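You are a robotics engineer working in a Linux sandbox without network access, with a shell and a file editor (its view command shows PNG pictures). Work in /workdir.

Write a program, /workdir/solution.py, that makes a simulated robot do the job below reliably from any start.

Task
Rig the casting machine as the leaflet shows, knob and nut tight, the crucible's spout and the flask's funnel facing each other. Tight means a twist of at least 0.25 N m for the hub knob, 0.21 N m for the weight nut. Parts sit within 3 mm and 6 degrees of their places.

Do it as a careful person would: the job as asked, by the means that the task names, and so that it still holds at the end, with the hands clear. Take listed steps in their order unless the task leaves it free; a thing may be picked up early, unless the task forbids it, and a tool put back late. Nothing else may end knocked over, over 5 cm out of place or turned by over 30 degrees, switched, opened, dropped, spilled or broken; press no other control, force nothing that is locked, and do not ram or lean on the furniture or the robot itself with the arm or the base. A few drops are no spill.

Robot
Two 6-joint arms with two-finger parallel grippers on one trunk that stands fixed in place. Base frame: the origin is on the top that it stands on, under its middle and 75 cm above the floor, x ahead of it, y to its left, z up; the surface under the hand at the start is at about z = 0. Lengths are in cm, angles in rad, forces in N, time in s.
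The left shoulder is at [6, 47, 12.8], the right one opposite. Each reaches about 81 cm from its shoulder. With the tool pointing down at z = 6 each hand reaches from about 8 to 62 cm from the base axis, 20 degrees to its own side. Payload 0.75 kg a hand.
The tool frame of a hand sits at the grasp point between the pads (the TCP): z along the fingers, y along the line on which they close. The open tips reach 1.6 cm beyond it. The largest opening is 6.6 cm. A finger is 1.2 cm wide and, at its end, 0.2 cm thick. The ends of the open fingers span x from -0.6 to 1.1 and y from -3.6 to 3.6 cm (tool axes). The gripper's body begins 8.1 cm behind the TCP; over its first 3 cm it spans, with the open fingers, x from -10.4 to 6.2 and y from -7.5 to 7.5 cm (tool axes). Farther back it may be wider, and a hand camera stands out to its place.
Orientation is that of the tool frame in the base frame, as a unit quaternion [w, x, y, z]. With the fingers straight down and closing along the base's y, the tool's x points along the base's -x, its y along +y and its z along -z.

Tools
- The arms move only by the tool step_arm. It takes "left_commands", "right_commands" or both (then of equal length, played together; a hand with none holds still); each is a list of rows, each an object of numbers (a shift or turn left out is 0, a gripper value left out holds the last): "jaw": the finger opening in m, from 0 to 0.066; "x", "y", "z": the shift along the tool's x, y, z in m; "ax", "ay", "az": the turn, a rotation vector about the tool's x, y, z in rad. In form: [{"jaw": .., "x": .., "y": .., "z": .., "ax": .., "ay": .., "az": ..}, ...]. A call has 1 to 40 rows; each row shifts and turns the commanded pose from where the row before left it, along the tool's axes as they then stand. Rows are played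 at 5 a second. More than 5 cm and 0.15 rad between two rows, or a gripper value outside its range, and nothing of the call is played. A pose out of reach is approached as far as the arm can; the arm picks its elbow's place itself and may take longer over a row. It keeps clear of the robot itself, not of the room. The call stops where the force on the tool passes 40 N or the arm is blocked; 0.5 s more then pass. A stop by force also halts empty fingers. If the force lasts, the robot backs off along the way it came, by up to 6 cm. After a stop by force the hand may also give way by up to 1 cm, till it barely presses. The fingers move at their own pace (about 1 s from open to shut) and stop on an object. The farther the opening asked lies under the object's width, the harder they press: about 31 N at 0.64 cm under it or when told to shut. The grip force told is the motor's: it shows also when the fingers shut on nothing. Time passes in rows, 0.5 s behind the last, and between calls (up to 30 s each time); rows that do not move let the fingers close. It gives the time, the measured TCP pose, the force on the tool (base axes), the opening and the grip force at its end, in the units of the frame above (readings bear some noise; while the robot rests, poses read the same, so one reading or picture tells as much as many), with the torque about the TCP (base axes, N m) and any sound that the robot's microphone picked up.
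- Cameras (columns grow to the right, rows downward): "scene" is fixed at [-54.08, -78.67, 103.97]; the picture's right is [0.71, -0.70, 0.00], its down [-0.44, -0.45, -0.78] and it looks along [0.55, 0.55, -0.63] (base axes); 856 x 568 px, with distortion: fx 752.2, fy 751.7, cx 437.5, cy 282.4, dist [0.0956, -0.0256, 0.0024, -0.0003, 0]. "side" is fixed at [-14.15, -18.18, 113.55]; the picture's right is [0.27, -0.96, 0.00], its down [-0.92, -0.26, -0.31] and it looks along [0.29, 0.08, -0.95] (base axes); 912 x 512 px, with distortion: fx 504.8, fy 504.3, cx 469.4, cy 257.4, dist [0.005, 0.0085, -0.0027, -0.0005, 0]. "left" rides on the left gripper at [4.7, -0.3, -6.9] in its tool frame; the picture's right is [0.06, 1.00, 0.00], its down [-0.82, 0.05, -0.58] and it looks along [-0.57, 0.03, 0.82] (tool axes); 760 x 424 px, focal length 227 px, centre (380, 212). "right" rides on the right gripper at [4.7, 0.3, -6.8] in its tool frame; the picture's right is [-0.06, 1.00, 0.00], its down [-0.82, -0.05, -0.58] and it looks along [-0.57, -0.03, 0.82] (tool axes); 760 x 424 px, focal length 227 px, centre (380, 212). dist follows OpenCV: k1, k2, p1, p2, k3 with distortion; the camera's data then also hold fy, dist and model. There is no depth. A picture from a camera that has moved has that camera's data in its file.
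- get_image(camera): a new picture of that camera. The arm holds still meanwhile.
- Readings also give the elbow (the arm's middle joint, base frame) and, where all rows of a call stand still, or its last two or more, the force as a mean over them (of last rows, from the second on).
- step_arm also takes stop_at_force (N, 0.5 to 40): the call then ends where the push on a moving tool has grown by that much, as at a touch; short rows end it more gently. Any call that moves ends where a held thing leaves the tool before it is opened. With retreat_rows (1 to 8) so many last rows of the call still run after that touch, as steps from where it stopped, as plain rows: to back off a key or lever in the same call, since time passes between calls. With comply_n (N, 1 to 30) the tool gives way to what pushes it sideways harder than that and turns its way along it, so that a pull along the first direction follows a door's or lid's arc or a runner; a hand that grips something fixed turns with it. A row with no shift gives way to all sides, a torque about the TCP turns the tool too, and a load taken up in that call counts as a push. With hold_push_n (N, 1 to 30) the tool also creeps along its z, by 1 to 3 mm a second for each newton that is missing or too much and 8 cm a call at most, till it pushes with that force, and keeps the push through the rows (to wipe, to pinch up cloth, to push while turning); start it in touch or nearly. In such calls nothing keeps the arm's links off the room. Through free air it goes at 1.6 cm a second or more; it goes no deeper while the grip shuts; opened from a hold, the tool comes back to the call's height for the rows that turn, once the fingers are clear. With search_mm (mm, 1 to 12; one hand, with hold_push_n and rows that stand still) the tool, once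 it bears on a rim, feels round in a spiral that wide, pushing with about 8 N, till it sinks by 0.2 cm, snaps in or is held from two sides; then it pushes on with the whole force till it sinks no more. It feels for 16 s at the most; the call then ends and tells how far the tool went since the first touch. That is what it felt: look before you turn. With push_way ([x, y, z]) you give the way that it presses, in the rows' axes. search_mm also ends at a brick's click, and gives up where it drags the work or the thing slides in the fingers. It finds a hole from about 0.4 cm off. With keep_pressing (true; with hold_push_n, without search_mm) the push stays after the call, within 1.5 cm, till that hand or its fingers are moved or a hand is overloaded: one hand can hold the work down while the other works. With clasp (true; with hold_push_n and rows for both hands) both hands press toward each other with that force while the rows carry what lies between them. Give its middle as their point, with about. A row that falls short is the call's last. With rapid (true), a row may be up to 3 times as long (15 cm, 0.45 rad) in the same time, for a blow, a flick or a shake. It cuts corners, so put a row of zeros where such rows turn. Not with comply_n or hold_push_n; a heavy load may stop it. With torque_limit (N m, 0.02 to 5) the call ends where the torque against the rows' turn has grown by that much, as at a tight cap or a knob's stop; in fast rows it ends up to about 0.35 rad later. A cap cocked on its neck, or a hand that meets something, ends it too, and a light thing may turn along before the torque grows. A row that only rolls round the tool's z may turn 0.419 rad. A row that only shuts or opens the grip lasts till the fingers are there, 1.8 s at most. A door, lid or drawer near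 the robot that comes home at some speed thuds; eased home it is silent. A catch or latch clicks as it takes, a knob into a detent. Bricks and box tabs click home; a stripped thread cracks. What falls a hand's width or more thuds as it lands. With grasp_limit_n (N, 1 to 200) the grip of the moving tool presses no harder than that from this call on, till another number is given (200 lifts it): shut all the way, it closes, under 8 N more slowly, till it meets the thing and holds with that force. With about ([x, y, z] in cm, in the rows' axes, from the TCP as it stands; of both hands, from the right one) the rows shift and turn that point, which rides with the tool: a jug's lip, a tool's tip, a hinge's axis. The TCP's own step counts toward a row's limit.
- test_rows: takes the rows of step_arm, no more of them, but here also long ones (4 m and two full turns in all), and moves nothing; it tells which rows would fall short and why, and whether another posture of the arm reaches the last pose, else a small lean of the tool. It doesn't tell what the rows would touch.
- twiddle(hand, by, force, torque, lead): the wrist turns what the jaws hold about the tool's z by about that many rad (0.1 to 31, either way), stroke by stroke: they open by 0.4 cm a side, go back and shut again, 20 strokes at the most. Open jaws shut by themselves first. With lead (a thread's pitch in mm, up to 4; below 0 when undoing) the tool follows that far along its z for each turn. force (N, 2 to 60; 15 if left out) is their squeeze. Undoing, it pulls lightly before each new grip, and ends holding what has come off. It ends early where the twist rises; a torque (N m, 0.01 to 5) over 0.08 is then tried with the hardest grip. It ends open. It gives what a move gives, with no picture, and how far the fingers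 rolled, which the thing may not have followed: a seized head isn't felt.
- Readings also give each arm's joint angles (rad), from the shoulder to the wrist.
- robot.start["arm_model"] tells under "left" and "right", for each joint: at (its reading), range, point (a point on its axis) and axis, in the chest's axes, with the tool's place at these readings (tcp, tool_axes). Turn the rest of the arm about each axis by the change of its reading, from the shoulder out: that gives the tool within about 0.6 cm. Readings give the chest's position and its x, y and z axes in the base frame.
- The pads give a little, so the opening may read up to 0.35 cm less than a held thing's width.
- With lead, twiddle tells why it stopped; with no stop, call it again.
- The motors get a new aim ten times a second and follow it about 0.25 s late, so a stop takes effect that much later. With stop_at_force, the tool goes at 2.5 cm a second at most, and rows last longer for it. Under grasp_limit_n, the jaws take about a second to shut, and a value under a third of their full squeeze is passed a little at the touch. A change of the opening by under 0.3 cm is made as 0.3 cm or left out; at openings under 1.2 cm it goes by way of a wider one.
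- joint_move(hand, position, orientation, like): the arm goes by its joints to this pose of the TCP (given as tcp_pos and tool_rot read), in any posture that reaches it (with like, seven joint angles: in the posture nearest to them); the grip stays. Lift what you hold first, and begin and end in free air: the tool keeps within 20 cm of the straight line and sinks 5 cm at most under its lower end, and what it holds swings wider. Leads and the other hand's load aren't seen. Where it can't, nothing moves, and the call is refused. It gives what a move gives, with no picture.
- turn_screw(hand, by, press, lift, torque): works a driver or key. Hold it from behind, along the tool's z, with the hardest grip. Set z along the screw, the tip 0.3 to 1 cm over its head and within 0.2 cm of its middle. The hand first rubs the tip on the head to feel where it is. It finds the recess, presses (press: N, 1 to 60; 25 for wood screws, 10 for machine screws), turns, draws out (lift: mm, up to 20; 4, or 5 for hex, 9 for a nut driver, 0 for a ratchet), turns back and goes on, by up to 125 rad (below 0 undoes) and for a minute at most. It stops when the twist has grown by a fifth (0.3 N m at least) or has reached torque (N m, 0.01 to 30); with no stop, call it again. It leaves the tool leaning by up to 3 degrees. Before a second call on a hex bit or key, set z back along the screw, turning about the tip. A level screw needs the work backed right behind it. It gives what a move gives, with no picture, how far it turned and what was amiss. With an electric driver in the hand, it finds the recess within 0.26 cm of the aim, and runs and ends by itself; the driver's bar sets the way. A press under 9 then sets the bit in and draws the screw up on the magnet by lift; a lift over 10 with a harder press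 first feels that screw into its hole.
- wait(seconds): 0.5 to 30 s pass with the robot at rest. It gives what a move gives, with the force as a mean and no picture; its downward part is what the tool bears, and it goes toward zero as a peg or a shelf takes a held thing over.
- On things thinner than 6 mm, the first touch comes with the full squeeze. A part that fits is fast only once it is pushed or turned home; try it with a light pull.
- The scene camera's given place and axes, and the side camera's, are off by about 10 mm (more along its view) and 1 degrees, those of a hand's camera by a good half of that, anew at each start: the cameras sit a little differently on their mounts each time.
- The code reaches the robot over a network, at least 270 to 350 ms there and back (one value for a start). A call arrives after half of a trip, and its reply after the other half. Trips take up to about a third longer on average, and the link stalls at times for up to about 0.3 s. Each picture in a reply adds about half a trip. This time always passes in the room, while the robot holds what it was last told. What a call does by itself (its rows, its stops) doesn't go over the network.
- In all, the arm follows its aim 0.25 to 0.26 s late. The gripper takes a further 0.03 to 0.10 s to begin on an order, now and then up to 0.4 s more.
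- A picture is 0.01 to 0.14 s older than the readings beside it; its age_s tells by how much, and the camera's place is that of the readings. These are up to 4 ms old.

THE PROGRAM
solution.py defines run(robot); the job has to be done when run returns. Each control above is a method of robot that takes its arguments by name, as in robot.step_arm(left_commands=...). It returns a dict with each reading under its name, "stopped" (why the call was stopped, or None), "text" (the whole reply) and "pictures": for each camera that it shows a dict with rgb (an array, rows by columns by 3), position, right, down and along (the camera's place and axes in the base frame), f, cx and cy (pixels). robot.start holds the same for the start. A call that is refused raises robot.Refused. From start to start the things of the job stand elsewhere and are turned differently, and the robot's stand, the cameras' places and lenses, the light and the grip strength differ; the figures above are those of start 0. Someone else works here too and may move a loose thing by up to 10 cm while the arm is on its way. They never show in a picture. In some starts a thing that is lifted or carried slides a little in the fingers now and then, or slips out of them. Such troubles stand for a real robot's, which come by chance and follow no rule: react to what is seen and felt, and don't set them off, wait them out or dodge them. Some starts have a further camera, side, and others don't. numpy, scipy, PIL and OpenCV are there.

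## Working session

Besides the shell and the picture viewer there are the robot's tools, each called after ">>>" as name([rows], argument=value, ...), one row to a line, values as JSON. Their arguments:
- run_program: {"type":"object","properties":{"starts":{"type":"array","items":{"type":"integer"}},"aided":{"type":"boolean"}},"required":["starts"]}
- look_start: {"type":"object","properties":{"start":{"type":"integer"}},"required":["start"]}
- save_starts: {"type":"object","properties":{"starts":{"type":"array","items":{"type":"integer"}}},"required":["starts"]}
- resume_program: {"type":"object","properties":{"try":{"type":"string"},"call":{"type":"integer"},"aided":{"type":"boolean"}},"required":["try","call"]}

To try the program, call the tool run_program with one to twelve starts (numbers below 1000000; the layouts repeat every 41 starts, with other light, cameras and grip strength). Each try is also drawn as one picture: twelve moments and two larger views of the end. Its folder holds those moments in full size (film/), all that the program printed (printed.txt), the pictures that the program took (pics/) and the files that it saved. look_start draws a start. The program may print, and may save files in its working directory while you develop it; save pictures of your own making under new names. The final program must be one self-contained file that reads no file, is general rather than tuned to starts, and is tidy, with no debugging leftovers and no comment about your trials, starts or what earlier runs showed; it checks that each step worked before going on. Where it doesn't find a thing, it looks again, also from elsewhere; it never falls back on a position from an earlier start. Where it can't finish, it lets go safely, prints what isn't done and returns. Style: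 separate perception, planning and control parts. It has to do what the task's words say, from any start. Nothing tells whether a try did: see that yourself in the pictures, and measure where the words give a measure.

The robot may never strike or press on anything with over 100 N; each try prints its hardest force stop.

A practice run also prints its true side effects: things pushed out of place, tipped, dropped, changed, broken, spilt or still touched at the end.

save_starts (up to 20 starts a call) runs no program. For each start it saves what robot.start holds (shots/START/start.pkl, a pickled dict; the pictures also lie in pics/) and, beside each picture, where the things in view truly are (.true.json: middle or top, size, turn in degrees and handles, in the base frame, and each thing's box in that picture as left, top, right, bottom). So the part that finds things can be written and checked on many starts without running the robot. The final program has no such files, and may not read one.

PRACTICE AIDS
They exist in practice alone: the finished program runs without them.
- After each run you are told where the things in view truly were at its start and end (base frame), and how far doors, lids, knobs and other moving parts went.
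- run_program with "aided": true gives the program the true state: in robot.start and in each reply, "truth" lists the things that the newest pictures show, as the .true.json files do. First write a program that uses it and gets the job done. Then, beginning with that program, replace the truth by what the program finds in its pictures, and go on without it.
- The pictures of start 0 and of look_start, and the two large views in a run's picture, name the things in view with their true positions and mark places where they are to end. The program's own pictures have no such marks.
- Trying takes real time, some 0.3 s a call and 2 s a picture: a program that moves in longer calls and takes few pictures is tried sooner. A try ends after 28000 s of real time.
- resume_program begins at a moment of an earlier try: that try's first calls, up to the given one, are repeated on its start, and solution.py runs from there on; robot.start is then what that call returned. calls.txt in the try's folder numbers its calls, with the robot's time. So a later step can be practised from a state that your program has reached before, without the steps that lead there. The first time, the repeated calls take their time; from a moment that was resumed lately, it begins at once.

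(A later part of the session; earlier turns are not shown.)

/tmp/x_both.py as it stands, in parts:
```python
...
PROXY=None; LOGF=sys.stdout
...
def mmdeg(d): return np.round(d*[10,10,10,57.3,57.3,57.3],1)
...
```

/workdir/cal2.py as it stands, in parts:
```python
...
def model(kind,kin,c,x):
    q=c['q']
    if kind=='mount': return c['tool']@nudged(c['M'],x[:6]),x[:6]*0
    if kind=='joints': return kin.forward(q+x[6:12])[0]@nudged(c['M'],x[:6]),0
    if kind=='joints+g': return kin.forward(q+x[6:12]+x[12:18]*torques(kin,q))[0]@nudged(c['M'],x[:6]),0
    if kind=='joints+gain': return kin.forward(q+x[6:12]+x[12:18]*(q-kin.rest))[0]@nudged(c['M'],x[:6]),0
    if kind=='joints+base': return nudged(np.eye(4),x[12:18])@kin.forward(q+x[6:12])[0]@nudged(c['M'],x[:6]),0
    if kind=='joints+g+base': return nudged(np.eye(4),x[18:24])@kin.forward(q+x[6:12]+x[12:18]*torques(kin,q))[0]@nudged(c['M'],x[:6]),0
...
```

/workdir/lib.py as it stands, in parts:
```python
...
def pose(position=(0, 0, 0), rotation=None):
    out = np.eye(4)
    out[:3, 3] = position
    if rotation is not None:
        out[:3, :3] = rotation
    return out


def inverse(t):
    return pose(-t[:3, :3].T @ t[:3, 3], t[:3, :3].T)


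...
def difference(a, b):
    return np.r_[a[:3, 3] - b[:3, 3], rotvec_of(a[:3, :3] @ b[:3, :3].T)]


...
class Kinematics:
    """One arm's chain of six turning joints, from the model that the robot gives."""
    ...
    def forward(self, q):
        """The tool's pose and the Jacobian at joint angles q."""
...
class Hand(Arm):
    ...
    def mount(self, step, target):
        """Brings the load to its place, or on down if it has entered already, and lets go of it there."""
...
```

```bash
cd /workdir; cat src/d_view.py; cat srv.py; cat ask
```

```text
# ======================================================================================
# Perception: pictures, and bodies fitted to their edges
# ======================================================================================

class View:
    """A hand camera's picture, and the pose that the camera is believed to have had."""

    DIRECTIONS = 8

    def __init__(self, picture, camera):
        self.rgb = np.ascontiguousarray(picture["rgb"])
        self.f, self.centre = picture["f"], np.array([picture["cx"], picture["cy"]]) - 0.5
        self.size = np.array(self.rgb.shape[1::-1])
        self.tone = cv2.GaussianBlur((self.rgb.astype(np.float32) ** 2).astype(np.uint16), (0, 0), 0.6)
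        self.camera = camera
        self.blockers = []

    def project(self, local):
        return self.centre + self.f * local[..., :2] / np.maximum(local[..., 2:], 1e-3)

    def pixel(self, points):
        return self.project(apply(inverse(self.camera), points))

    def inside(self, pixels, margin=2):
        return np.all((pixels >= margin) & (pixels <= self.size - 1 - margin), axis=-1)

    def rays(self, pixels):
        pixels = np.asarray(pixels, float)
        local = np.concatenate([(pixels - self.centre) / self.f, np.ones(pixels.shape[:-1] + (1,))], axis=-1)
        return local @ self.camera[:3, :3].T

    def on_level(self, pixels, z):
        rays = self.rays(pixels)
        return self.camera[:3, 3] + rays * (z - self.camera[2, 3]) / np.minimum(rays[..., 2:], -1e-3)

    def depth(self, point):
        return (point - self.camera[:3, 3]) @ self.camera[:3, 2]

    def light(self, pixels):
        """The linear light, from 0 to 1, at an array of pixels."""
        pixels = pixels.astype(np.float32)
        tone = cv2.remap(self.tone, pixels[..., 0], pixels[..., 1], cv2.INTER_LINEAR, borderMode=cv2.BORDER_REPLICATE)
        return tone * np.float32(255 ** -2)

    def ridges(self):
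        """For each of some directions, how clearly an edge runs across it at each pixel (0 to 255)."""
        tone = self.tone * np.float32(255 ** -2)
        mean = np.full(3, 1 / 3, np.float32)
        across, down = (cv2.Sobel(tone, -1, dx, 1 - dx, scale=1 / 8) / (tone @ mean + 0.01)[..., None] for dx in (1, 0))
        layers = []
        for angle in np.arange(self.DIRECTIONS) * np.pi / self.DIRECTIONS:
            c, s = np.float32(np.cos(angle)), np.float32(np.sin(angle))
            power, stray = ((change * change) @ (9 * mean) - 8 * (change @ mean) ** 2
                            for change in (c * across + s * down, c * down - s * across))
            clear = power / (power + 2 * stray + 0.2 ** 2)
            layers.append(cv2.dilate((255 * clear).astype(np.uint8), np.ones((2, 2))))
        return np.array(layers)

    def silhouette(self, bodies, grow=0):
        """Which pixels the bodies (shape, pose) cover."""
        mask = np.zeros(self.size[::-1], np.uint8)
        for shape, where in bodies:
            for corners in shape.hulls:
                seen = apply(inverse(self.camera) @ where, corners)
                if (seen[:, 2] > 0.3).sum() > 2:
                    pixels = np.clip(self.project(seen[seen[:, 2] > 0.3]), -9000, 9000)
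                    cv2.fillConvexPoly(mask, cv2.convexHull(np.round(pixels).astype(np.int32)), 1)
        return cv2.dilate(mask, np.ones((2 * grow + 1,) * 2)) > 0

    def look_up(self, image, points):
        """An image's values where the points show, and zero for those outside the picture."""
        seen = apply(inverse(self.camera), points)
        pixels = np.round(self.project(seen))
        shown = self.inside(pixels, 0) & (seen[..., 2] > 1)
        column, row = np.moveaxis(np.where(shown[..., None], pixels, 0).astype(int), -1, 0)
        return image[row, column] * shown

    def riders(self):
        """The bodies that ride with the camera and block its view."""
        return [(shape, self.camera @ local) for shape, local in self.blockers]

    def hidden(self, points, others=(), least=0.04):
        """Which points lie behind one of the other (shape, pose), or behind what rides with the camera."""
        hidden, eye = np.zeros(len(points), bool), self.camera[:3, 3]
        ways = unit(points - eye)
        for shape, where in self.riders() + list(others):
            to, radius = where[:3, :3] @ shape.ball[0] + where[:3, 3] - eye, shape.ball[1]
            near = np.flatnonzero(~hidden & (to @ to - np.maximum(ways @ to, 0) ** 2 < radius ** 2))
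            if near.size:
                back = inverse(where)
                hidden[near] = shape.hides(apply(back, eye), apply(back, points[near]), least)
        return hidden

    def outline(self, shape, where, others=(), pitch=2.0):
        """The visible edge points of a body and their directions, in its own frame, about pitch pixels apart."""
        local = inverse(self.camera) @ where
        points, tangents = shape.edges(inverse(local)[:3, 3])
        seen = apply(local, points)
        pixels = self.project(seen)
        stride = np.linalg.norm(self.project(seen + shape.spacing * tangents @ local[:3, :3].T) - pixels, axis=1)
        count = np.floor(np.cumsum(np.minimum(stride / pitch, 1)))
        keep = (np.diff(count, prepend=-1) > 0) & (seen[:, 2] > 1) & self.inside(pixels)
        points, tangents = points[keep], tangents[keep]
        keep = ~self.hidden(apply(where, points), [(shape, where)] + list(others))
        return points[keep], tangents[keep]

    def normals(self, where, points, tangents):
        """The pixels of a body's edge points, and the edges' normals there."""
        pixels = self.pixel(apply(where, points))
        along = unit(self.pixel(apply(where, points + 0.01 * tangents)) - pixels)
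        return pixels, np.c_[-along[:, 1], along[:, 0]]

    def crossings(self, pixels, normals, reach, count=3):
        """The strongest edges along each normal: their offsets in pixels and their strengths."""
        offsets = np.arange(-reach - 1.5, reach + 1.6, 0.5)
        line = pixels[:, None] + offsets[None, :, None] * normals[:, None]
        side = np.c_[normals[:, 1], -normals[:, 0]][:, None]
        tone = sum(self.light(line + s * side) for s in (-1, 0, 1)) / 3
        change = tone[:, 2:] - tone[:, :-2]
        grey = change.mean(axis=2)
        slope = np.sqrt(grey ** 2 + 3 * ((change - grey[..., None]) ** 2).sum(axis=2))
        before, at, after = slope[:, :-2], slope[:, 1:-1], slope[:, 2:]
        strength = np.where((at >= before) & (at > after), at, 0) / (2 * tone[:, 2:-2].mean(axis=2) + 0.02)
        place = offsets[2:-2] + 0.25 * (before - after) / np.minimum(before - 2 * at + after, -1e-6)
        best = np.argsort(-strength, axis=1)[:, :count]
        return np.take_along_axis(place, best, 1), np.take_along_axis(strength, best, 1)


class Match:
    """A body's outline in one picture, and the edges that lie within reach pixels of it."""

    FEWEST = 12

    def __init__(self, view, shape, where, others, reach):
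        self.view = view
        self.points, tangents = view.outline(shape, where, others)
        self.count = len(self.points)
        if self:
            self.pixels, self.normals = view.normals(where, self.points, tangents)
            self.offsets, strengths = view.crossings(self.pixels, self.normals, reach)
            self.merits = (strengths ** 2 / (strengths ** 2 + 0.06 ** 2)
                           * np.sqrt(strengths / (strengths.max(axis=1, keepdims=True) + 1e-6)))

    def __bool__(self):
        return self.count >= self.FEWEST

    def gaps(self, where, width):
        """How far each outline point lies from its likeliest edge, and how much that edge counts."""
        moved = np.sum((self.view.pixel(apply(where, self.points)) - self.pixels) * self.normals, axis=1)
        gaps = self.offsets - moved[:, None]
        merits = self.merits / (1 + (gaps / width) ** 2) ** 2
        pick = np.arange(self.count), np.argmax(merits, axis=1)
        return gaps[pick], merits[pick]

    def support(self, where):
        """The share of the outline that lies on an edge."""
        return float(self.gaps(where, 1.2)[1].mean())

    def equations(self, where, width):
        """The normal equations for nudging the body onto the edges."""
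        gaps, weights = self.gaps(where, width)
        view, levers = self.view, self.points @ where[:3, :3].T
        seen = apply(inverse(view.camera), levers + where[:3, 3])
        slopes = view.f / seen[:, 2:] * np.c_[self.normals, -np.sum(self.normals * seen[:, :2], axis=1) / seen[:, 2]]
        slopes = slopes @ view.camera[:3, :3].T
        jacobian = np.c_[slopes, np.cross(levers, slopes)]
        weighted = jacobian.T * (weights / width ** 2)
        return weighted @ jacobian, weighted @ gaps


class Fit:
    """A body's pose as found in pictures.

    support is the share of its visible outline that lies on an edge, count the number of outline
    points, spread the covariance of a nudge to the pose, and cover the share that has the right colour.
    """

    def __init__(self, where, support=0.0, count=0, spread=np.eye(6)):
        self.pose, self.support, self.count, self.spread = where, support, count, spread
        self.cover = 0.0


def evidence(fit):
    """How many more of a fit's outline points lie on an edge than would by chance."""
    return (fit.support - 0.35) * fit.count


def narrowing(reach):
    return np.geomspace(reach * 0.8, max(0.3 * reach, 0.7), 4)


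def fit_edges(views, shape, guess, sigma, others=(), reaches=(6, 3, 2), prior=None, about=None):
    """Refines a body's pose until its outline lies on the pictures' edges.

    sigma holds the standard errors of the prior pose (the guess, if none is given): three shifts
    of the point about (its origin, if none is given) and three turns.
    """
    where, prior = guess, guess if prior is None else prior
    lever = carried(np.zeros(3) if about is None else about - prior[:3, 3])
    pull = lever.T @ np.diag(1 / np.asarray(sigma, float) ** 2) @ lever
    for reach in reaches:
        matches = list(filter(None, (Match(view, shape, where, others, reach) for view in views)))
        if not matches:
            return Fit(guess)
        for width in narrowing(reach):
            information, push = map(sum, zip(*(match.equations(where, width) for match in matches)))
            where = nudged(where, np.linalg.solve(information + pull, push + pull @ difference(prior, where)))
    counts = [match.count for match in matches]
    return Fit(where, np.average([match.support(where) for match in matches], weights=counts), sum(counts),
               np.linalg.inv(information + pull))


def slide(views, shape, guess, shifts, others=(), least=0):
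    """Tries a body at many shifts; gives the pose whose outline meets the most edges, and that share.

    An outline of under least points counts as that long.
    """
    total, count = np.zeros(len(shifts)), 0
    for view in views:
        points, tangents = view.outline(shape, guess, others, pitch=4.0)
        thin = slice(None, None, len(points) // 120 + 1)
        pixels, normals = view.normals(guess, points[thin], tangents[thin])
        seen = apply(inverse(view.camera) @ guess, points[thin]).astype(np.float32)
        moves = (shifts @ view.camera[:3, :3]).astype(np.float32)
        scale = np.float32(view.f) / np.maximum(seen[:, 2:] + moves[:, 2], 1)
        column, row = (np.clip((seen[:, i, None] + moves[:, i]) * scale + np.float32(view.centre[i] + 1), 0,
                               view.size[i] - 1).astype(np.int32) for i in (0, 1))
        layer = np.round(np.arctan2(normals[:, 1], normals[:, 0]) * view.DIRECTIONS / np.pi).astype(np.int32)
        index = ((layer % view.DIRECTIONS)[:, None] * int(view.size[1]) + row) * int(view.size[0]) + column
        total += view.ridges.ravel().take(index).sum(axis=0)
        count += len(pixels)
    best = np.argmax(total)
    return shifted(guess, shifts[best]), total[best] / 255 / max(count, least, Match.FEWEST)


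def lattice(reach, pitch, axes=np.eye(3)):
    """Shifts of up to reach along each of three axes."""
    steps = [np.arange(-(r // p), r // p + 0.5) * p for r, p in np.broadcast(reach, np.ones(3) * pitch)]
    return np.stack(np.meshgrid(*steps), axis=-1).reshape(-1, 3) @ axes.T


class Eye:
    """Where an arm's fingers and camera truly are at given joint readings; learnt from the pictures."""

    SIGMA = np.r_[[0.02] * 3, [0.05] * 3, [0.6] * 3, [0.006] * 2, 0.1, 0.1, 0.25, [0.005] * 3]

    def __init__(self, model, mount):
        self.model, self.kin, self.mount = model, model, mount
        self.errors = np.zeros(self.SIGMA.size)
        self.table_tint = None

    def find_mount(self, pictures, gap):
        """Finds the camera's place on the hand from the outline of the fingers."""
        blend = np.sqrt(np.mean([picture["rgb"].astype(np.float32) ** 2 for picture in pictures], axis=0))
        view, fingers = View(dict(pictures[0], rgb=blend), self.mount), finger_edges(gap)
        shifts = lattice((1.5, 1.5, 0), 0.05, self.mount[:3, :3])
        guesses = [slide([view], fingers, pose(depth * self.mount[:3, 2]), shifts)[0] for depth in np.linspace(-1.5, 1.5, 11)]
        fit = max((fit_edges([view], fingers, guess, [0.5] * 3 + [0.01] * 3, reaches=(8, 6, 3, 2), prior=np.eye(4))
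                   for guess in guesses), key=lambda found: found.support)
        self.mount = inverse(fit.pose) @ self.mount
        return fit

    def find_table_tint(self, shots):
        """Notes how the table top looks to this camera: it is what most of the pictures show."""
        tints = np.vstack([shot.tint()[shot.table_pixels()][::20] for shot in shots])
        tint = np.median(tints, axis=0)
        for reach in (0.2, 0.1, 0.06):
            tint = np.median(tints[np.linalg.norm(tints[:, 1:] - tint[1:], axis=1) < reach], axis=0)
        self.table_tint = tint

    def camera(self, q):
        return self.kin.forward(q)[0] @ self.mount

    def jacobian(self, q):
        camera = self.camera(q)
        return np.column_stack([difference(self.model.corrected(self.errors + step).forward(q)[0] @ self.mount, camera)
                                for step in 1e-4 * np.eye(self.errors.size)]) / 1e-4

    def prior(self):
        return self.SIGMA, -self.errors

    def nudge(self, change):
        self.errors = self.errors + change
        self.kin = self.model.corrected(self.errors)


class Shot(View):
    """A view whose camera may stand a little off from where the arm's readings put it."""

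    def __init__(self, picture, eye, q, gap):
        super().__init__(picture, eye.camera(q))
        self.eye, self.q, self.sigma = eye, q, np.array([0.07] * 3 + [0.003] * 3)
        self.blockers = [(finger_solids(gap), inverse(eye.mount))]

    @property
    def tool(self):
        return self.camera @ inverse(self.eye.mount)

    def from_tool(self):
        """This shot with the tool's frame for the outer one."""
        view = copy.copy(self)
        view.camera = self.eye.mount
        return view

    def tint(self):
        """Each pixel's brightness, and its red and its blue against its green, as logarithms."""
        red, green, blue = np.moveaxis(np.log(cv2.GaussianBlur(self.rgb, (0, 0), 0.8) + np.float32(4)), 2, 0)
        return np.dstack([(red + green + blue) / 3, red - green, blue - green])

    def unblocked(self):
        return ~self.silhouette(self.riders(), 3)

    def table_pixels(self):
        spots = self.on_level(np.dstack(np.meshgrid(*map(np.arange, self.size))), 0)
        return self.unblocked() & (abs(spots[..., 0] - 30) < 25) & (abs(spots[..., 1]) < 45)

    def colours(self):
        """Each pixel's colours as flags, judged against the table top; none where the hand is in the way."""
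        light, red, blue = np.moveaxis(self.tint() - self.eye.table_tint.astype(np.float32), 2, 0)
        hue, glare = 1.75 * red + blue, self.rgb[..., 0] > 240
        grey = (red > -0.36) & (red < -0.09) & (blue > 0.06) & (blue < 0.38)
        tests = {SEEN: True, BARE: (abs(hue) < 0.09) & (blue > -0.13) & (blue < 0.065),
                 WOOD: (hue < -0.09) & (blue > -0.4) & np.where(glare, blue < 0.08, (red > -0.2) & (blue < -0.02)),
                 RED: red > 0.3, GREEN: (red < -0.36) & (blue < 0.25), BLUE: (red < -0.25) & (blue > 0.4),
                 YELLOW: np.where(glare & (red < -0.12), blue < 0.05, (blue < -0.4) & (red < 0.3)),
                 GREY: (red > -0.36) & (blue - red > 0.11) & (abs(blue + red) < 0.15),
                 PALE: grey & (light > -0.25), DARK: grey & (light < 0.1)}
        return (sum(np.uint16(flag) * test for flag, test in tests.items()) * self.unblocked()).astype(np.uint16)

    def prior(self):
        return self.sigma, difference(self.eye.camera(self.q), self.camera)

    def nudge(self, change):
        self.camera = nudged(self.camera, change)


def adjust(shots, things, eyes, reaches, rest=()):
    """Nudges cameras, things and the eyes' errors together until all outlines lie on the pictures' edges."""
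    blocks = list(shots) + list(things) + list(eyes)
    ends = np.cumsum([block.prior()[0].size for block in blocks])
    slot = {block: np.arange(end - block.prior()[0].size, end) for block, end in zip(blocks, ends)}
    for reach in reaches:
        bodies = {thing: (thing.shape, thing.pose) for thing in list(things) + list(rest)}
        matches = [(thing, Match(shot, *bodies[thing], [bodies[b] for b in bodies if b is not thing], reach))
                   for shot in shots for thing in things if thing.may_show_in(shot)]
        slopes = {shot: shot.eye.jacobian(shot.q) for shot in shots if shot.eye in slot}
        for width in narrowing(reach):
            information, push = np.zeros((ends[-1], ends[-1])), np.zeros(ends[-1])

            def add(index, jacobian, weight, drive):
                information[np.ix_(index, index)] += jacobian.T @ weight @ jacobian
                push[index] += jacobian.T @ drive

            for block in blocks:
                sigma, strain = block.prior()
                index, jacobian = slot[block], np.eye(sigma.size)
                if block in slopes:
                    index, jacobian = np.r_[index, slot[block.eye]], np.c_[jacobian, -slopes[block]]
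                add(index, jacobian, np.diag(sigma ** -2.0), strain / sigma ** 2)
            for thing, match in matches:
                if match:
                    jacobian = np.c_[np.eye(6), -carried(thing.pose[:3, 3] - match.view.camera[:3, 3])]
                    add(np.r_[slot[thing], slot[match.view]], jacobian, *match.equations(thing.pose, width))
            change = np.linalg.solve(information, push)
            for block in blocks:
                block.nudge(change[slot[block]])
    return [(thing, match) for thing, match in matches if match]
# ./py srv.py RUN N [NAME] & : replays RUN up to call N with the run's own solution, then serves ./ask NAME script.py
import sys,os,ast,io,traceback,contextlib,glob,time
run,N=sys.argv[1],int(sys.argv[2]); name=sys.argv[3] if len(sys.argv)>3 else 'a'
G={'__name__':'sol'}; exec(compile(open('/workdir/runs/%s/solution.py'%run).read(),'solution.py','exec'),G)
G['PROXY']=P=G['Proxy'](None,'/workdir/runs/'+run,N,record=False); D=G['D']; G['D']=lambda *a:None
try: G['main'](P)
except G['EndOfRecord'] as e:
    tb=e.__traceback__; fr=[]
    while tb: fr.append(tb.tb_frame); tb=tb.tb_next
G['D']=D; G['FR']={f.f_code.co_name:f.f_locals for f in fr}; G['job']=G['FR']['main']['job']; G['scene']=G['job'].scene; G['planner']=G['job'].planner
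def reload(*names):
    """all functions and methods from src, and the named assignments"""
    for f in sorted(glob.glob('/workdir/src/*.py')):
        for n in ast.parse(open(f).read()).body:
            run_=lambda node,ns: exec(compile(ast.Module([node],[]),f,'exec'),G,ns)
            if isinstance(n,ast.FunctionDef) and n.name!='main': run_(n,G)
            elif isinstance(n,ast.Assign) and any(isinstance(x,ast.Name) and x.id in names for t in n.targets for x in ast.walk(t)): run_(n,G)
            elif isinstance(n,ast.ClassDef):
                if n.name not in G: run_(n,G); continue
                for m in n.body:
                    if isinstance(m,(ast.FunctionDef,ast.Assign)) and getattr(m,'name','')!='__init__':
                        ns=dict(vars(G[n.name])); old=dict(ns); run_(m,ns); ns={k:v for k,v in ns.items() if old.get(k) is not v}
                        for k,v in ns.items(): setattr(G[n.name],k,v)
G['reload']=reload; G['time']=time
q='/tmp/srv_'+name; open(q+'.ready','w').close()
while True:
    if os.path.exists(q+'.in'):
        src=open(q+'.in').read(); os.remove(q+'.in'); out=io.StringIO()
        with contextlib.redirect_stdout(out):
            G['LOGF']=out
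            try: exec(src,G)
            except BaseException: traceback.print_exc(file=out,limit=-3)
        open(q+'.tmp','w').write(out.getvalue()); os.rename(q+'.tmp',q+'.out')
    time.sleep(0.1)
#!/bin/bash
q=/tmp/srv_$1; while [ ! -e $q.ready ]; do sleep 1; done; rm -f $q.out; cat > $q.in0; mv $q.in0 $q.in; while [ ! -e $q.out ]; do sleep 0.2; done; cat $q.out
```

```bash
cd /workdir; cat src/g_track.py src/e_scene.py; cat src/b2_kinematics.py
```

```text
def slid_along(view, shape, fit, others):
    """A fit of a long thing, or a clearly better one that has it lie elsewhere along its own length."""
    guess = slide([view], shape, fit.pose, lattice((11, 0.3, 0.3), 0.15, fit.pose[:3, :3]), others)[0]
    other = fit_edges([view], shape, guess, [0.3] * 3 + [0.05] * 3, others, (5, 3, 2))
    return other if other.support > fit.support + 0.08 and evidence(other) > evidence(fit) else fit


def fit_loose(scene, thing, shot, reach):
    """Fits a thing that is known to within reach, and notes its pose if it is still there."""
    others = scene.bodies(but=[thing], near=thing.middle)
    lean = 0.1 if 0.02 < tilt(thing.pose) and abs(thing.pose[2, 2]) > 0.15 else 0.01
    guess = slide([shot], thing.shape, thing.pose, lattice((reach, reach, reach / 2), reach / 8), others)[0]
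    fit = fit_edges([shot], thing.shape, guess, [reach / 2, reach / 2, reach / 4, lean, lean, 0.1], others, (5, 3, 2),
                    prior=thing.pose, about=thing.core)
    judge_colour([shot], thing.kind, fit, others)
    D("  loose", thing.kind.name, "sup %.2f cov %.2f n %d" % (fit.support, fit.cover, fit.count), mmdeg(difference(fit.pose, thing.pose)))
    if fit.support < 0.45 or fit.cover < 0.4 or fit.count < 30:
        return False
    if thing.kind is BAR and slid_along(shot, thing.shape, fit, others) is not fit:
        return False
    if np.linalg.norm(difference(find_turn([shot], thing.kind, fit.pose, others), fit.pose)) > 0.25:
        return False
    thing.pose = fit.pose
    return True


def fit_held(scene, thing, shot, holds, known):
    """A held thing's pose in the tool's frame; it was at one of holds, but may have slid or swung between the pads.

    known tells whether that hold was itself found in a picture.
    """
    view, shape, pinch = shot.from_tool(), thing.shape, np.array([PAD, 0, 1.0])
    others = [(body, inverse(shot.tool) @ where) for body, where in scene.bodies([thing], near=shot.tool[:3, 3])]
    sigma, reaches = ([0.03] * 3 + [0.01] * 3, (3, 2)) if known else ([0.15, 0.08, 0.1, 0.02, 0.05, 0.03], (7, 4, 2))
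    steady = max((fit_edges([view], shape, hold, sigma, others, reaches, about=pinch) for hold in holds), key=evidence)
    swings = [pose(pinch, turn(angle * Y)) @ pose(-pinch) @ holds[-1] for angle in np.arange(-0.6, 0.61, 0.1)]
    trials = [slide([view], shape, guess, lattice((1.2, 0.1, 1.2), 0.08), others, min(steady.count / 2, 60)) for guess in swings]
    moved = max((fit_edges([view], shape, guess, [0.3, 0.05, 0.3, 0.02, 0.2, 0.03], others, (4, 3, 2), about=pinch)
                 for guess, _ in sorted(trials, key=lambda trial: -trial[1])[:3]), key=evidence)
    D("  held sup %.2f n %d" % (steady.support, steady.count), mmdeg(difference(steady.pose, holds[0])), "moved %.2f n %d" % (moved.support, moved.count), mmdeg(difference(moved.pose, holds[0])))
    doubt = 0.08 + 0.1 * min(np.linalg.norm(difference(moved.pose, steady.pose)[:3]) / 0.3, 1)
    fit = moved if evidence(moved) > evidence(steady) + doubt * steady.count + 3 else steady
    return slid_along(view, shape, fit, others) if thing.kind is BAR and fit.support < 0.7 else fit


def fit_machine(scene, shot, shaky=False):
    """Moves the machine to where this shot shows its base and arm, or else its other parts; tells whether it does.

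    shaky tells that the casting arm may have moved on the hub; once the knob clamps it, it lies flat there.
    """
    machine, bar, believed = [scene.base, *scene.mounted.values()], scene.mounted.get(STEPS[0]), shot.camera
    if any(step.twist for step in scene.mounted):
        bar.pose, shaky = STEPS[0].target(scene.base.pose, heading((inverse(scene.base.pose) @ bar.pose)[:3, 0])), False
    shot.sigma = np.array([0.2] * 3 + [0.005] * 3)
    for frame in (machine[:2], machine):
        for thing in frame:
            shift, lean = (1e-3, 1e-4) if thing is scene.base else (0.07, 0.025) if shaky and thing is bar else (0.01, 0.002)
            thing.expect(*[shift] * 3, *[lean] * 3)
        others = [thing for thing in scene.things if thing not in frame and thing.may_show_in(shot)]
        matches = adjust([shot], frame, [], (9, 5, 3, 2), others)
        count = max(sum(match.count for _, match in matches), 60)
        support = sum(match.support(thing.pose) * match.count for thing, match in matches) / count
        change, shot.camera = believed @ inverse(shot.camera), believed
        D("  machine %.2f" % support, [(m.count, round(m.support(t.pose), 2)) for t, m in matches], mmdeg(difference(change @ machine[0].pose, machine[0].pose)), mmdeg(difference(bar.pose, bar.expected)) if bar else "")
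        if support > 0.4:
            for thing in machine:
                thing.pose = change @ thing.pose
            return True
    return False


def fit_mounted(scene, thing, shots, place):
    """Fits a part that was let go at or over its place; tells whether it shows there.

    The parts on the spindle stand out little from what is under them, and cannot fall off, so a faint outline will do.
    """
    others = scene.bodies(but=[thing], near=thing.middle)
    guesses = [place, thing.pose, slide(shots, thing.shape, place, lattice((0.4, 0.4, 2), 0.08) + [0, 0, 1.5], others)[0],
               slide(shots, thing.shape, shifted(place, (thing.pose - place)[:3, 3]), lattice(1.0, 0.1), others)[0]]
    fits = [fit_edges(shots, thing.shape, guess, [0.15, 0.15, 0.15, 0.05, 0.05, 0.05], others, (5, 3, 2)) for guess in guesses]
    fit = max(fits, key=lambda found: found.support + 0.04 * (found is fits[0]))
    judge_colour(shots, thing.kind, fit, others)
    D("  mounted", thing.kind.name, "cov %.2f" % fit.cover, [("%.2f" % f.support, f.count, mmdeg(difference(f.pose, place))) for f in fits])
    captive = thing.kind in (BAR, WASHER, KNOB) and np.linalg.norm((fit.pose - place)[:3, 3]) < 0.3
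    if fit.support < (0.28 if captive else 0.47) or fit.cover < 0.3:
        return False
    thing.pose = find_turn(shots, CRUCIBLE, fit.pose, others) if thing.kind is CRUCIBLE else fit.pose
    return True


def find_funnel(scene, flask, shot):
    """Turns the flask's pose so that its funnel is at -x, if the shot shows either end; the other end is plain."""
    way = np.sign((shot.camera[:3, 3] - flask.core) @ flask.pose[:3, 0])
    spots = lattice((0, 1.9, 1.9), 0.15)
    spots = spots[np.linalg.norm(spots, axis=1) < 1.9]
    points = apply(flask.pose, spots + way * FLASK_END * X)
    shown = shot.inside(shot.pixel(points)) & ~shot.hidden(points, scene.bodies(but=[flask]))
    if shown.mean() < 0.7 or way * unit(shot.camera[:3, 3] - points.mean(axis=0)) @ flask.pose[:3, 0] < 0.35:
        return
    light, ramp = np.log(shot.light(shot.pixel(points[shown])[None])[0].mean(axis=1) + 0.005), spots[shown] + X
    roughness = np.std(light - ramp @ np.linalg.lstsq(ramp, light, rcond=None)[0])
    D("  funnel", way, "%.3f" % roughness, shown.mean())
    if not 0.1 < roughness < 0.15:
        flask.pose, flask.ends_known = flask.pose @ pose(rotation=turn(np.pi * Z * ((roughness > 0.15) == (way > 0)))), True


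class Thing:
    """One body in the room: its pose, and what is expected of that pose."""

    def __init__(self, kind, where):
        self.kind, self.shape, self.pose = kind, kind.shape, where
        lean = 0.3 if tilt(where) > 0.005 else 0.005
        self.ends_known = kind is not FLASK
        self.expected, self.sigma = where, np.array([3, 3, 3, lean, lean, 0.3])

    @property
    def body(self):
        return self.shape, self.pose

    @property
    def core(self):
        return apply(self.pose, self.kind.core)

    @property
    def middle(self):
        return apply(self.pose, self.shape.ball[0])

    def may_show_in(self, view):
        depth, radius = view.depth(self.middle), self.shape.ball[1]
        return (depth > -radius / 2 and np.linalg.norm(self.middle - view.camera[:3, 3]) < 45 + radius
                and view.inside(view.pixel(self.middle), -view.f * radius / max(depth, 1)))

    def expect(self, *sigma):
        self.expected, self.sigma = self.pose, np.array(sigma, float)

    def prior(self):
        return self.sigma, difference(self.expected, self.pose)

    def nudge(self, change):
        self.pose = nudged(self.pose, change)


class Kinematics:
    """One arm's chain of six turning joints, from the model that the robot gives."""

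    JOINTS = [0, 1, 3, 4, 5, 6]
    STRETCH, FOLD, SWING, BEND, ROLL = 59.6, 17.0, (-1.0, 1.333), (0.3, 2.12), 2.93

    def __init__(self, start, side):
        model = start["arm_model"][side]
        chest = pose(start["chest position"], np.array(start["chest axes"]).T)
        self.rest = np.array(model["at"])[self.JOINTS]
        self.points = apply(chest, np.array(model["point"])[self.JOINTS])
        self.axes = unit(np.array(model["axis"])[self.JOINTS] @ chest[:3, :3].T)
        self.tool = chest @ pose(model["tcp"], Rotation.from_matrix(np.array(model["tool_axes"]).T).as_matrix())
        self.shoulder = self.points[1]
        self.upper, self.fore, self.hand = np.linalg.norm(np.diff([*self.points[[1, 2, 4]], self.tool[:3, 3]], axis=0), axis=1)

    def corrected(self, errors):
        """This chain with six offsets of its joints, a shift and a lean of its foot, and a misplaced tool."""
        foot = nudged(pose(self.shoulder), np.r_[errors[6:11], 0]) @ pose(-self.shoulder)
        true = copy.copy(self)
        true.rest, true.points, true.axes = self.rest - errors[:6], apply(foot, self.points), self.axes @ foot[:3, :3].T
        true.tool = foot @ self.tool @ nudged(np.eye(4), errors[11:])
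        true.shoulder = true.points[1]
        return true

    def forward(self, q):
        """The tool's pose and the Jacobian at joint angles q."""
        t = np.eye(4)
        axes, points = [], []
        for axis, point, change in zip(self.axes, self.points, q - self.rest):
            axes.append(t[:3, :3] @ axis)
            points.append(apply(t, point))
            r = turn(axis * change)
            t = t @ pose(point - r @ point, r)
        t = t @ self.tool
        return t, np.vstack([np.cross(axes, t[:3, 3] - np.array(points)).T, np.array(axes).T])

    def solve(self, goal, q):
        """Joint angles for a tool pose, starting from the nearby posture q."""
        q = np.array(q, float)
        for _ in range(25):
            t, jacobian = self.forward(q)
            error = np.r_[goal[:3, 3] - t[:3, 3], rotvec_of(goal[:3, :3] @ t[:3, :3].T)]
            if np.abs(error).max() < 1e-5:
                break
            q += np.clip(np.linalg.solve(jacobian.T @ jacobian + 1e-6 * np.eye(6), jacobian.T @ error), -0.2, 0.2)
        return q

    def wrist(self, tools):
        return tools[..., :3, 3] - self.hand * tools[..., :3, 2]

    def bearing(self, tool):
        return heading(self.wrist(tool) - self.shoulder)

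    @property
    def fences(self):
        """The normals of the two upright planes through the shoulder past which the arm would meet the robot's body."""
        inward = unit(np.cross(self.axes[0], self.points[4] - self.shoulder))
        return np.array([way * turn(self.axes[0] * (limit - self.rest[0])) @ inward for way, limit in zip((1, -1), self.SWING)])

    def wrist_angles(self, tools):
        """How far the hand is bent from the forearm, and how far it is rolled, for an array of poses."""
        to = self.wrist(tools) - self.shoulder
        span, out = np.linalg.norm(to, axis=-1), np.hypot(to[..., 0], to[..., 1])
        cosine = (span ** 2 + self.fore ** 2 - self.upper ** 2) / (2 * span * self.fore)
        slope = np.arctan2(out, to[..., 2]) + np.arccos(np.clip(cosine, -1, 1))
        forearm = unit(to * [1, 1, 0]) * np.sin(slope)[..., None] + Z * np.cos(slope)[..., None]
        x, y, z = np.moveaxis(np.einsum("...i,...ij->...j", forearm, tools[..., :3, :3]), -1, 0)
        return np.arccos(np.clip(z, -1, 1)), np.arctan2(-y, -x)

    def leeway(self, tools):
        """How far each pose lies inside the arm's reach; a tenth of a radian at the wrist counts as 1 cm."""
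        to, (bend, roll) = self.wrist(tools) - self.shoulder, self.wrist_angles(tools)
        return np.min([self.STRETCH - np.linalg.norm(to, axis=-1), np.hypot(to[..., 0], to[..., 1]) - self.FOLD,
                       (to @ self.fences.T).min(axis=-1), 10 * (bend - self.BEND[0]), 10 * (self.BEND[1] - bend),
                       10 * (self.ROLL - abs(roll))], axis=0)

    def roll(self, tool):
        """How far the tool is turned about the vertical from the arm's own plane."""
        wrist_roll = self.wrist_angles(tool)[1]
        return wrist_roll + wrap(yaw_and_lean(tool)[0] - self.bearing(tool) - wrist_roll)

    def path(self, start, goal, step, step_angle):
        """Poses along the straight line, with the wrist rolling the way that its range allows."""
        lean0, lean1 = yaw_and_lean(start)[1], yaw_and_lean(goal)[1]
        roll0, roll1 = self.roll(start), self.roll(goal)
        swept = abs(roll1 - roll0 + wrap(self.bearing(goal) - self.bearing(start))) + np.linalg.norm(lean1 - lean0)
        count = int(max(1, np.ceil(np.linalg.norm(goal[:3, 3] - start[:3, 3]) / step), np.ceil(swept / step_angle)))
        poses = []
        for s in np.arange(1, count + 1) / count:
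            position, lean = (1 - s) * start[:3, 3] + s * goal[:3, 3], (1 - s) * lean0 + s * lean1
            bearing = self.bearing(tool_pose(position, 0, lean))
            poses.append(tool_pose(position, bearing + (1 - s) * roll0 + s * roll1, lean))
        return poses
```

```bash
cd /workdir; rm -f /tmp/srv_a.*; (./py srv.py 040_start113 78 a > /tmp/srv_a.log 2>&1 &); cat src/f_find.py; ./ask a <<'E'
for h in job.hands:
    pic=PROXY.start['pictures'][h.side]
    axes = Rotation.from_matrix(np.column_stack([pic[key] for key in ("right", "down", "along")])).as_matrix()
    q0=np.array(PROXY.start[h.side+"_joint angles"])[Kinematics.JOINTS]
    m0=inverse(h.model.forward(q0)[0]) @ pose(pic["position"], axes)
    print(h.side, 'given',m0[:3,3], 'found', h.eye.mount[:3,3], mmdeg(difference(h.eye.mount,m0)), h.eye.errors)
E
```

```text
SLIGHT, TOPPLED = [0.35], [0.7, 1.1, 1.57]
LOOSE, FLAT = np.array([1, 1, 1, 0.3, 0.3, 0.3]), np.array([1, 1, 1, 1e-3, 1e-3, 0.3])


class Plan:
    """A grid over the table top, onto which pictures are laid."""

    PITCH = 0.5
    LOW, HIGH = np.array([-10.0, -76.0]), np.array([74.0, 82.0])
    SPOTS = np.dstack(np.meshgrid(*map(np.arange, LOW, HIGH, (PITCH, PITCH)), indexing="ij"))
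    FARTHEST = 55.0

    def __init__(self, shots, known):
        """What the known things cover in the shots is left out."""
        self.shots = shots
        self.colours = [shot.colours * ~shot.silhouette([thing.body for thing in known], 2) for shot in shots]

    @classmethod
    def cells(cls, points):
        cells = np.round((points[..., :2] - cls.LOW) / cls.PITCH).astype(int)
        return tuple(np.moveaxis(np.clip(cells, 0, np.array(cls.SPOTS.shape[:2]) - 1), -1, 0))

    def layer(self, z):
        """The colour flags that each shot shows at each spot at the height z."""
        points = np.dstack([self.SPOTS, np.full(self.SPOTS.shape[:2], z)])
        return np.array([shot.look_up(colours, points) * (np.linalg.norm(points - shot.camera[:3, 3], axis=2) < self.FARTHEST)
                         for shot, colours in zip(self.shots, self.colours)])

    def share(self, colour, z):
        """The share of the shots that show the colour at each spot at the height z."""
        flags = self.layer(z)
        return (((flags & colour) > 0).sum(axis=0) / ((flags > 0).sum(axis=0) + 0.25)).astype(np.float32)

    def patches(self, kind, levels, count, within=True):
        """The places, with their turns, that look most like a patch of this kind's colour and size at one of the levels."""
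        length, width = kind.patch
        yaws = np.arange(0, np.pi, 0.04) if length > 2 * width else [0.0]
        offsets = lattice((length / 2 + 2, length / 2 + 2, 0), self.PITCH)
        shares, responses = [self.share(kind.colour, z) for z in levels], []
        for yaw in yaws:
            along, across = np.abs(offsets @ turn(yaw * Z))[:, :2].T
            outside = np.hypot(np.maximum(along - (length - width) / 2, 0), across) - width / 2
            core, rim = outside < 0.1, (outside > 0.6) & (outside < 2)
            kernel = (core / core.sum() - 0.8 * rim / rim.sum()).reshape(int(len(offsets) ** 0.5), -1).T
            responses += [cv2.filter2D(share, -1, kernel) for share in shares]
        response, best = np.max(responses, axis=0) * within, np.argmax(responses, axis=0)
        for _ in range(count):
            peak = np.unravel_index(np.argmax(response), response.shape)
            if response[peak] < 0.12:
                return
            yield np.r_[self.SPOTS[peak], levels[best[peak] % len(levels)]], yaws[best[peak] // len(levels)]
            response[np.linalg.norm(self.SPOTS - self.SPOTS[peak], axis=2) < max(0.4 * length, 2.5)] = 0


def attitudes(kind, yaw, tilts):
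    """Rotations in which a thing may lie, leaning by each of the tilts."""
    if kind is BAR:
        return [turn((yaw + end) * Z) @ turn(way * lean * X)
                for end in (0, np.pi) for lean in tilts for way in {1, -1 if lean else 1}]
    yaws = np.arange(0, kind.period - 0.01, np.pi / 12) if kind.period else [0.0]
    leans = [lean * np.array([np.cos(a), np.sin(a), 0]) for lean in tilts
             for a in np.linspace(0, 2 * np.pi, max(1, round((48 if kind is ROD else 13) * np.sin(lean))), endpoint=False)]
    return [turn(lean) @ turn(yaw * Z) for lean in leans for yaw in yaws]


def share_in(colour, shots, points, others):
    """The share of the visible points that have a colour."""
    flags = np.concatenate([shot.look_up(shot.colours, points[~shot.hidden(points, others)]) for shot in shots])
    return ((flags & colour) > 0).sum() / max((flags > 0).sum(), 10)


def judge_colour(shots, kind, fit, others):
    """Notes a fit's cover. The shaft of a stop rod that has fallen over has faint edges, so its colour counts as support."""
    skin = kind.shape.skin[kind.shape.skin[:, 2] > ROD_SHAFT] if kind is ROD else kind.shape.skin
    middle = skin.mean(axis=0)
    fit.cover = share_in(kind.colour, shots, apply(fit.pose, middle + 0.85 * (skin[::len(skin) // 150 + 1] - middle)), others)
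    if kind is ROD and tilt(fit.pose) > 1:
        fit.support += 0.2 * share_in(GREY, shots, apply(fit.pose, np.outer(np.arange(0.5, ROD_SHAFT, 0.2), Z)), others)


def best_views(shots, point, count):
    """The shots that show a point from nearest by."""
    around = point + lattice(1.5, (1.5, 1.5, 3))
    merits = [(shot.look_up(shot.colours, around) > 0).mean() / np.linalg.norm(shot.camera[:3, 3] - point) for shot in shots]
    return [shots[i] for i in np.argsort(merits)[::-1][:count] if merits[i] > 0.006]


def examine(shots, kind, spot, yaw, tilts, others=()):
    """Fits a thing of this kind to what shows at a spot; gives the likeliest Fit."""
    shape, large = kind.shape, kind.patch[0] > 10
    shots, rise = best_views(shots, spot, 8 if large else 5), 0.76 if spot[2] == kind.level else 1.51
    shifts = (lattice((4, 1.2, rise), (0.4, 0.2, 0.25), turn(yaw * Z)) if kind is BAR else
              lattice((3.6, 3.6, rise), (0.3, 0.3, 1.5)) if large else lattice((1.4, 1.4, rise), (0.2, 0.2, 0.3)))
    trials = []
    for rotation in attitudes(kind, yaw, tilts):
        x, y, z = spot - rotation @ kind.core
        trials.append(slide(shots[:3], shape, pose([x, y, max(0.6 - shape.lowest(rotation), z - 1.2)], rotation), shifts, others))
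    fits = [Fit(pose(spot))]
    for guess, _ in sorted(trials, key=lambda trial: -trial[1])[:5]:
        if large:
            guess = fit_edges(shots, shape, guess, [1, 1, 2, 0.2, 0.2, 0.2], others, (14, 10, 6, 4)).pose
        if kind is BAR:
            guess = slide(shots, shape, guess, lattice((6, 0.3, 0.3), 0.15, guess[:3, :3]), others)[0]
        fits.append(fit_edges(shots, shape, guess, LOOSE, others, (5, 3, 2)))
    return settle(shots, kind, max(fits, key=lambda fit: fit.support), others)


def find_turn(shots, kind, where, others):
    """A thing's pose, turned about its axis to where its telltale shows best, if it has one."""
    if not kind.telltale:
        return where
    feature, count = kind.telltale
    guesses = [where @ pose(rotation=turn(angle * Z)) for angle in np.arange(count) * kind.period / count]
    sigma = [1e-3] * 5 + [0.1 if count > 2 else 1e-3]
    fits = [fit_edges(shots, feature, guess, sigma, [*others, (kind.shape, guess)], (4, 2)) for guess in guesses]
    D("  turn", [round(evidence(f)) for f in fits])
    return max(fits, key=lambda fit: evidence(fit) + 3 * (fit is fits[0])).pose


def settle(shots, kind, fit, others):
    """The fit with its colour judged, or one that has the thing lie flat if that is about as good."""
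    where = fit.pose
    if kind is FLASK:
        where = fit.pose = pose(where[:3, 3], turn(swing(where[:3, 2], Z - where[2, 0] * where[:3, 0])) @ where[:3, :3])
    if fit.count and tilt(where) < 0.5 and kind is not BASE:
        top = pose([0, 0, kind.shape.hulls[0][:, 2].max() * (kind is not FLASK)])
        guess = nudged(where @ top, np.r_[0, 0, 0, swing(where[:3, 2], Z)]) @ inverse(top)
        flat = fit_edges(shots, kind.shape, guess, FLAT, others, (4, 3, 2))
        fit = flat if flat.support > fit.support - 0.05 else fit
    if fit.support > 0.5:
        fit.pose = find_turn(shots[:3], kind, fit.pose, others)
    if fit.count:
        judge_colour(shots, kind, fit, others)
    return fit


def plausibility(kind, fit):
    """A fit's support, less some for lying upside down or sunk into the table."""
    floor = fit.pose[2, 3] + kind.shape.lowest(fit.pose[:3, :3])
    return fit.support - 0.04 * (tilt(fit.pose) > 2) - 0.4 * max(-0.2 - floor, 0)


def opened(mask, *size):
    return cv2.morphologyEx(mask.astype(np.uint8), cv2.MORPH_OPEN, np.ones(size)) > 0


def grown(mask, *size):
    return cv2.dilate(mask.astype(np.uint8), np.ones(size)) > 0


def clutter(shots, known, top):
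    """How high the things stand, at each spot of the plan, that are neither the base nor a part.

    What a shot shows bare table through is free, and so is what lies over a broad wooden board.
    Whatever stands up from such a board may be thin and tall, and whatever stands wide across
    the far side is a leaflet that leans back.
    """
    plan = Plan(shots, known)
    wooden = ~grown(~grown(plan.share(WOOD, 1.0) > 0.4, 11, 11), 11, 11)
    boards = grown(opened(wooden, 15, 15), 5, 5)
    for i, colours in enumerate(plan.colours):
        bare, low = (~grown((colours & flags) == 0, 4, 4) for flags in (BARE, BARE | WOOD))
        plan.colours[i] = (colours & SEEN) * ((colours & BARE) == 0) + BARE * bare + WOOD * low

    def filled(z, free):
        flags = np.bitwise_or.reduce(plan.layer(z))
        return ((flags & SEEN) > 0) & ((flags & free) == 0)

    taken = np.zeros_like(top)
    for thing in known:
        taken[Plan.cells(apply(thing.pose, thing.shape.skin))] = True
    taken = grown(taken, 3, 3)
    foot = (opened(filled(0.4, BARE) & ~taken, 3, 3) | filled(0.8, BARE) & wooden) & (top | (Plan.SPOTS[..., 0] > 0))
    heights, stack = np.where(foot | opened(wooden, 15, 15), 1.0, 0.0), foot & ~taken
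    for z in np.arange(1.6, 18, 0.8):
        stack = opened(foot & grown(stack, 3, 3) & np.where(boards | (z > 2.5), filled(z, WOOD), filled(z, BARE)), 3, 3)
        heights[stack] = z + 0.4
    heights[opened((heights > 3.5) & boards, 3, 3)] = 17
    cards = grown(opened(filled(1.6, WOOD) & (Plan.SPOTS[..., 0] > 30), 9, 49), 9, 5) & foot
    return np.where(cards, np.minimum(CARD_SLOPE * Plan.PITCH * np.cumsum(cards, axis=0), CARD_HEIGHT), heights)


class Scene:
    """What is known of the room: the base, the parts, and whatever else stands on the table."""

    def __init__(self, eyes):
        self.eyes, self.things, self.base, self.mounted = eyes, [], None, {}
        self.top, self.wall = np.ones(Plan.SPOTS.shape[:2], bool), np.zeros((0, 3))
        self.heights, self.unseen = np.zeros(self.top.shape), np.zeros_like(self.top)
        self.survey, self.surveyed, self.glimpses = [], [], collections.defaultdict(list)

    def all_of(self, kind):
        return [thing for thing in self.things if thing.kind is kind]

    def loose(self, kind=None):
        return [thing for thing in self.things[1:] if kind in (None, thing.kind) and thing not in self.mounted.values()]

    def bodies(self, but=(), near=None):
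        return [thing.body for thing in self.things if thing not in but
                and (near is None or np.linalg.norm(thing.middle - near) < thing.shape.ball[1] + 8)]

    def missing(self):
        return [kind for kind in PARTS if len(self.all_of(kind)) < kind.count]

    def obstacles(self, but=(), more=()):
        """Points on the wall and on everything that stands on the table, but for some things and with more bodies."""
        beside = cv2.erode(self.heights, np.ones((3, 3)))
        points = [self.wall, np.c_[Plan.SPOTS[self.heights > 0], self.heights[self.heights > 0]]]
        for z in np.arange(0.5, CARD_HEIGHT, 1.0):
            side = (self.heights > z) & (beside < z)
            points.append(np.c_[Plan.SPOTS[side], np.full(side.sum(), z)])
        points += [apply(where, shape.skin) for shape, where in self.bodies(but) + list(more)]
        return cKDTree(np.vstack(points))

    def find_base(self, shots):
        """Finds the base in each shot by itself, and learns the arms' errors from that; gives the shots that show it."""
        fits = {}
        for shot in shots:
            for spot, yaw in Plan([shot], []).patches(BASE, [2.0], 2):
                fit = examine([shot], BASE, spot, yaw, [0])
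                if fit.support > 0.5 and fit.cover > 0.4 and fit.count > 200:
                    fits[shot] = fit
                    break
        agreeing = [[shot for shot in fits if np.all(abs(difference(fits[shot].pose, fit.pose)) < [7, 7, 7, 0.25, 0.25, 0.25])]
                    for fit in fits.values()]
        showing = max(agreeing, key=len, default=[])
        if showing:
            first = fits[showing[0]].pose
            self.base = Thing(BASE, pose(first[:3, 3] * [1, 1, 0], turn(heading(first[:3, 0]) * Z)))
            self.base.sigma = np.array([9, 9, 0.01, 1e-3, 1e-3, 1])
            self.things = [self.base]
            for shot in showing:
                shot.camera = self.base.pose @ inverse(fits[shot].pose) @ shot.camera
            adjust(showing, self.things, self.eyes, (2, 2))
            for shot in set(shots) - set(showing):
                shot.camera = shot.eye.camera(shot.q)
        return showing

    def find_top(self, shots):
        """Finds how far the table top goes; a wall stands along its far edge."""
        bare = cv2.morphologyEx((Plan(shots, []).share(BARE, 0) > 0.5).astype(np.uint8), cv2.MORPH_OPEN, np.ones((7, 7)))
        _, labels, stats, _ = cv2.connectedComponentsWithStats(bare)
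        wide = bare * (stats[labels, cv2.CC_STAT_AREA] * Plan.PITCH ** 2 > 150).astype(np.uint8)
        self.top = cv2.fillConvexPoly(np.zeros_like(bare), cv2.convexHull(cv2.findNonZero(wide)), 1) > 0
        self.wall = lattice((0, 75, 25), 1.0) + [Plan.SPOTS[self.top][:, 0].max(), 0, 25]

    def find_clutter(self, found):
        """Maps what else the survey's shots show on the table, now that more things are found.

        The room under a raised casting arm counts as taken until it is seen.
        """
        self.surveyed += map(copy.copy, found)
        self.heights = np.where(self.unseen, self.heights, clutter(self.survey, self.surveyed, self.top))
        for bar in (thing for thing in found if thing.kind is BAR):
            under = apply(bar.pose, lattice((16, 2.6, 0), 0.25) + 1.8 * X)
            under = under[under[:, 2] > self.heights[Plan.cells(under)] + 0.3]
            self.heights[Plan.cells(under)], self.unseen[Plan.cells(under)] = np.minimum(under[:, 2], 1.2), True

    def leads(self):
        """The places of small things that are not known as parts."""
        _, _, stats, middles = cv2.connectedComponentsWithStats(((self.heights > 0) & self.top).astype(np.uint8))
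        areas = stats[:, cv2.CC_STAT_AREA] * Plan.PITCH ** 2
        return np.pad(Plan.LOW + Plan.PITCH * middles[(areas > 3) & (areas < 50), ::-1], ((0, 0), (0, 1)), constant_values=3)

    def watch(self, shot):
        """Frees the spots not seen so far at which a shot shows the bare table."""
        if self.unseen.any():
            spots = np.pad(Plan.SPOTS[self.unseen], ((0, 0), (0, 1)), constant_values=0.3)
            spots = spots[shot.look_up(~grown((shot.colours & BARE) == 0, 6, 6), spots)]
            self.heights[Plan.cells(spots)], self.unseen[Plan.cells(spots)] = 0, False

    def find_parts(self, shots, kinds, likely, unlikely, within=True, levels=(), hunches=()):
        """Adds the things of these kinds that the shots show, and gives them; notes those that they only seem to show.

        Each is sought at the hunches (place, turn), and on the table or at the levels. It is tried
        upright and at the likely tilts; at the unlikely ones only where that fails.
        """
        before = len(self.things)
        for kind in kinds:
            doubtful, wanted = [], kind.count - len(self.all_of(kind))
            plan = Plan(shots, [thing for thing in self.things if not levels or thing.kind.colour == kind.colour])
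            for spot, yaw in itertools.chain(hunches, plan.patches(kind, [kind.level, *levels], wanted + 5, self.top & within)):
                fit = examine(shots, kind, spot, yaw, [0, *SLIGHT] if kind is BAR else [0], self.bodies(near=spot))
                if fit.support > 0.62 and self.credible(kind, fit):
                    fit = self.leaning(shots, kind, fit, spot, [lean for lean in likely if lean > 3 or not kind.period])
                    self.things.append(Thing(kind, fit.pose))
                elif fit.cover > 0.5 or levels or max(likely) > 3:
                    doubtful.append((fit, spot, 0 if levels else -fit.support * fit.cover))
                if len(self.all_of(kind)) == kind.count:
                    break
            for fit, spot, _ in sorted(doubtful, key=lambda doubt: doubt[2])[:wanted + 1 + len(hunches)]:
                if len(self.all_of(kind)) < kind.count:
                    fit = self.leaning(shots, kind, fit, spot, likely + unlikely)
                    if self.credible(kind, fit):
                        self.things.append(Thing(kind, fit.pose))
            if len(self.all_of(kind)) == kind.count:
                self.glimpses[kind].clear()
        return self.things[before:]

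    def refine(self, shots):
        """Fits the things, the cameras and the arms' errors to all the shots together."""
        adjust(shots, self.things, self.eyes, (6, 4, 3))
        for i, thing in enumerate(self.things):
            if thing is not self.base:
                views, others = best_views(shots, thing.core, 6), self.bodies(but=[thing])
                fit = fit_edges(views, thing.shape, thing.pose, LOOSE, others, (3, 2))
                self.things[i] = Thing(thing.kind, settle(views, thing.kind, fit, others).pose)
        adjust(shots, self.things, self.eyes, (2, 2))

    def leaning(self, shots, kind, fit, spot, tilts):
        """The better of a fit and one that has the thing lean by one of the tilts; both are noted as glimpses."""
        tilts = [lean for lean in tilts if lean < kind.steepest]
        other = examine(shots, kind, spot, 0, tilts, self.bodies(near=spot)) if tilts else fit
        self.glimpses[kind] += [(seen.support * seen.cover, apply(seen.pose, kind.core)) for seen in (fit, other)]
        return other if plausibility(kind, other) > plausibility(kind, fit) + 0.02 and self.credible(kind, other) else fit

    def occupied(self, point, kind):
        """Whether a point lies in a known thing, or deep in something tall that cannot be a thing of this kind."""
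        unlike = kind is WASHER or sum(thing.kind is kind for thing in self.surveyed) >= kind.count
        return (any(np.linalg.norm(thing.core - point) < 1.5 for thing in self.things)
                or unlike and self.heights[Plan.cells(point)] > point[2] + 3)

    def credible(self, kind, fit):
        floor = fit.pose[2, 3] + kind.shape.lowest(fit.pose[:3, :3])
        shown = fit.support > 0.55 and fit.count > 90 or fit.support > 0.46 and fit.count > 400 and fit.cover > 0.8
        return (shown and fit.cover > 0.55 and -0.6 < floor < 14 and not self.occupied(apply(fit.pose, kind.core), kind)
                and (floor < 2.5 or self.obstacles().query(apply(fit.pose, kind.shape.skin))[0].min() < 1.0))
left given [ 4.78 -0.22 -6.88] found [ 4.51 -0.65 -6.33] [-2.7 -4.3  5.5  0.5 -0.3 -0.4] [-0.01  0.   -0.    0.05 -0.   -0.04  0.06  0.22  0.14 -0.    0.   -0.05 -0.01  0.05  0.    0.    0.  ]
right given [ 4.04  0.24 -5.92] found [ 5.61  0.   -6.93] [ 15.7  -2.3 -10.1  -1.4   0.1  -2.1] [-0.01 -0.    0.01  0.02 -0.    0.05 -0.05 -0.22  0.28 -0.   -0.    0.28  0.31 -0.52  0.01  0.01  0.  ]
```

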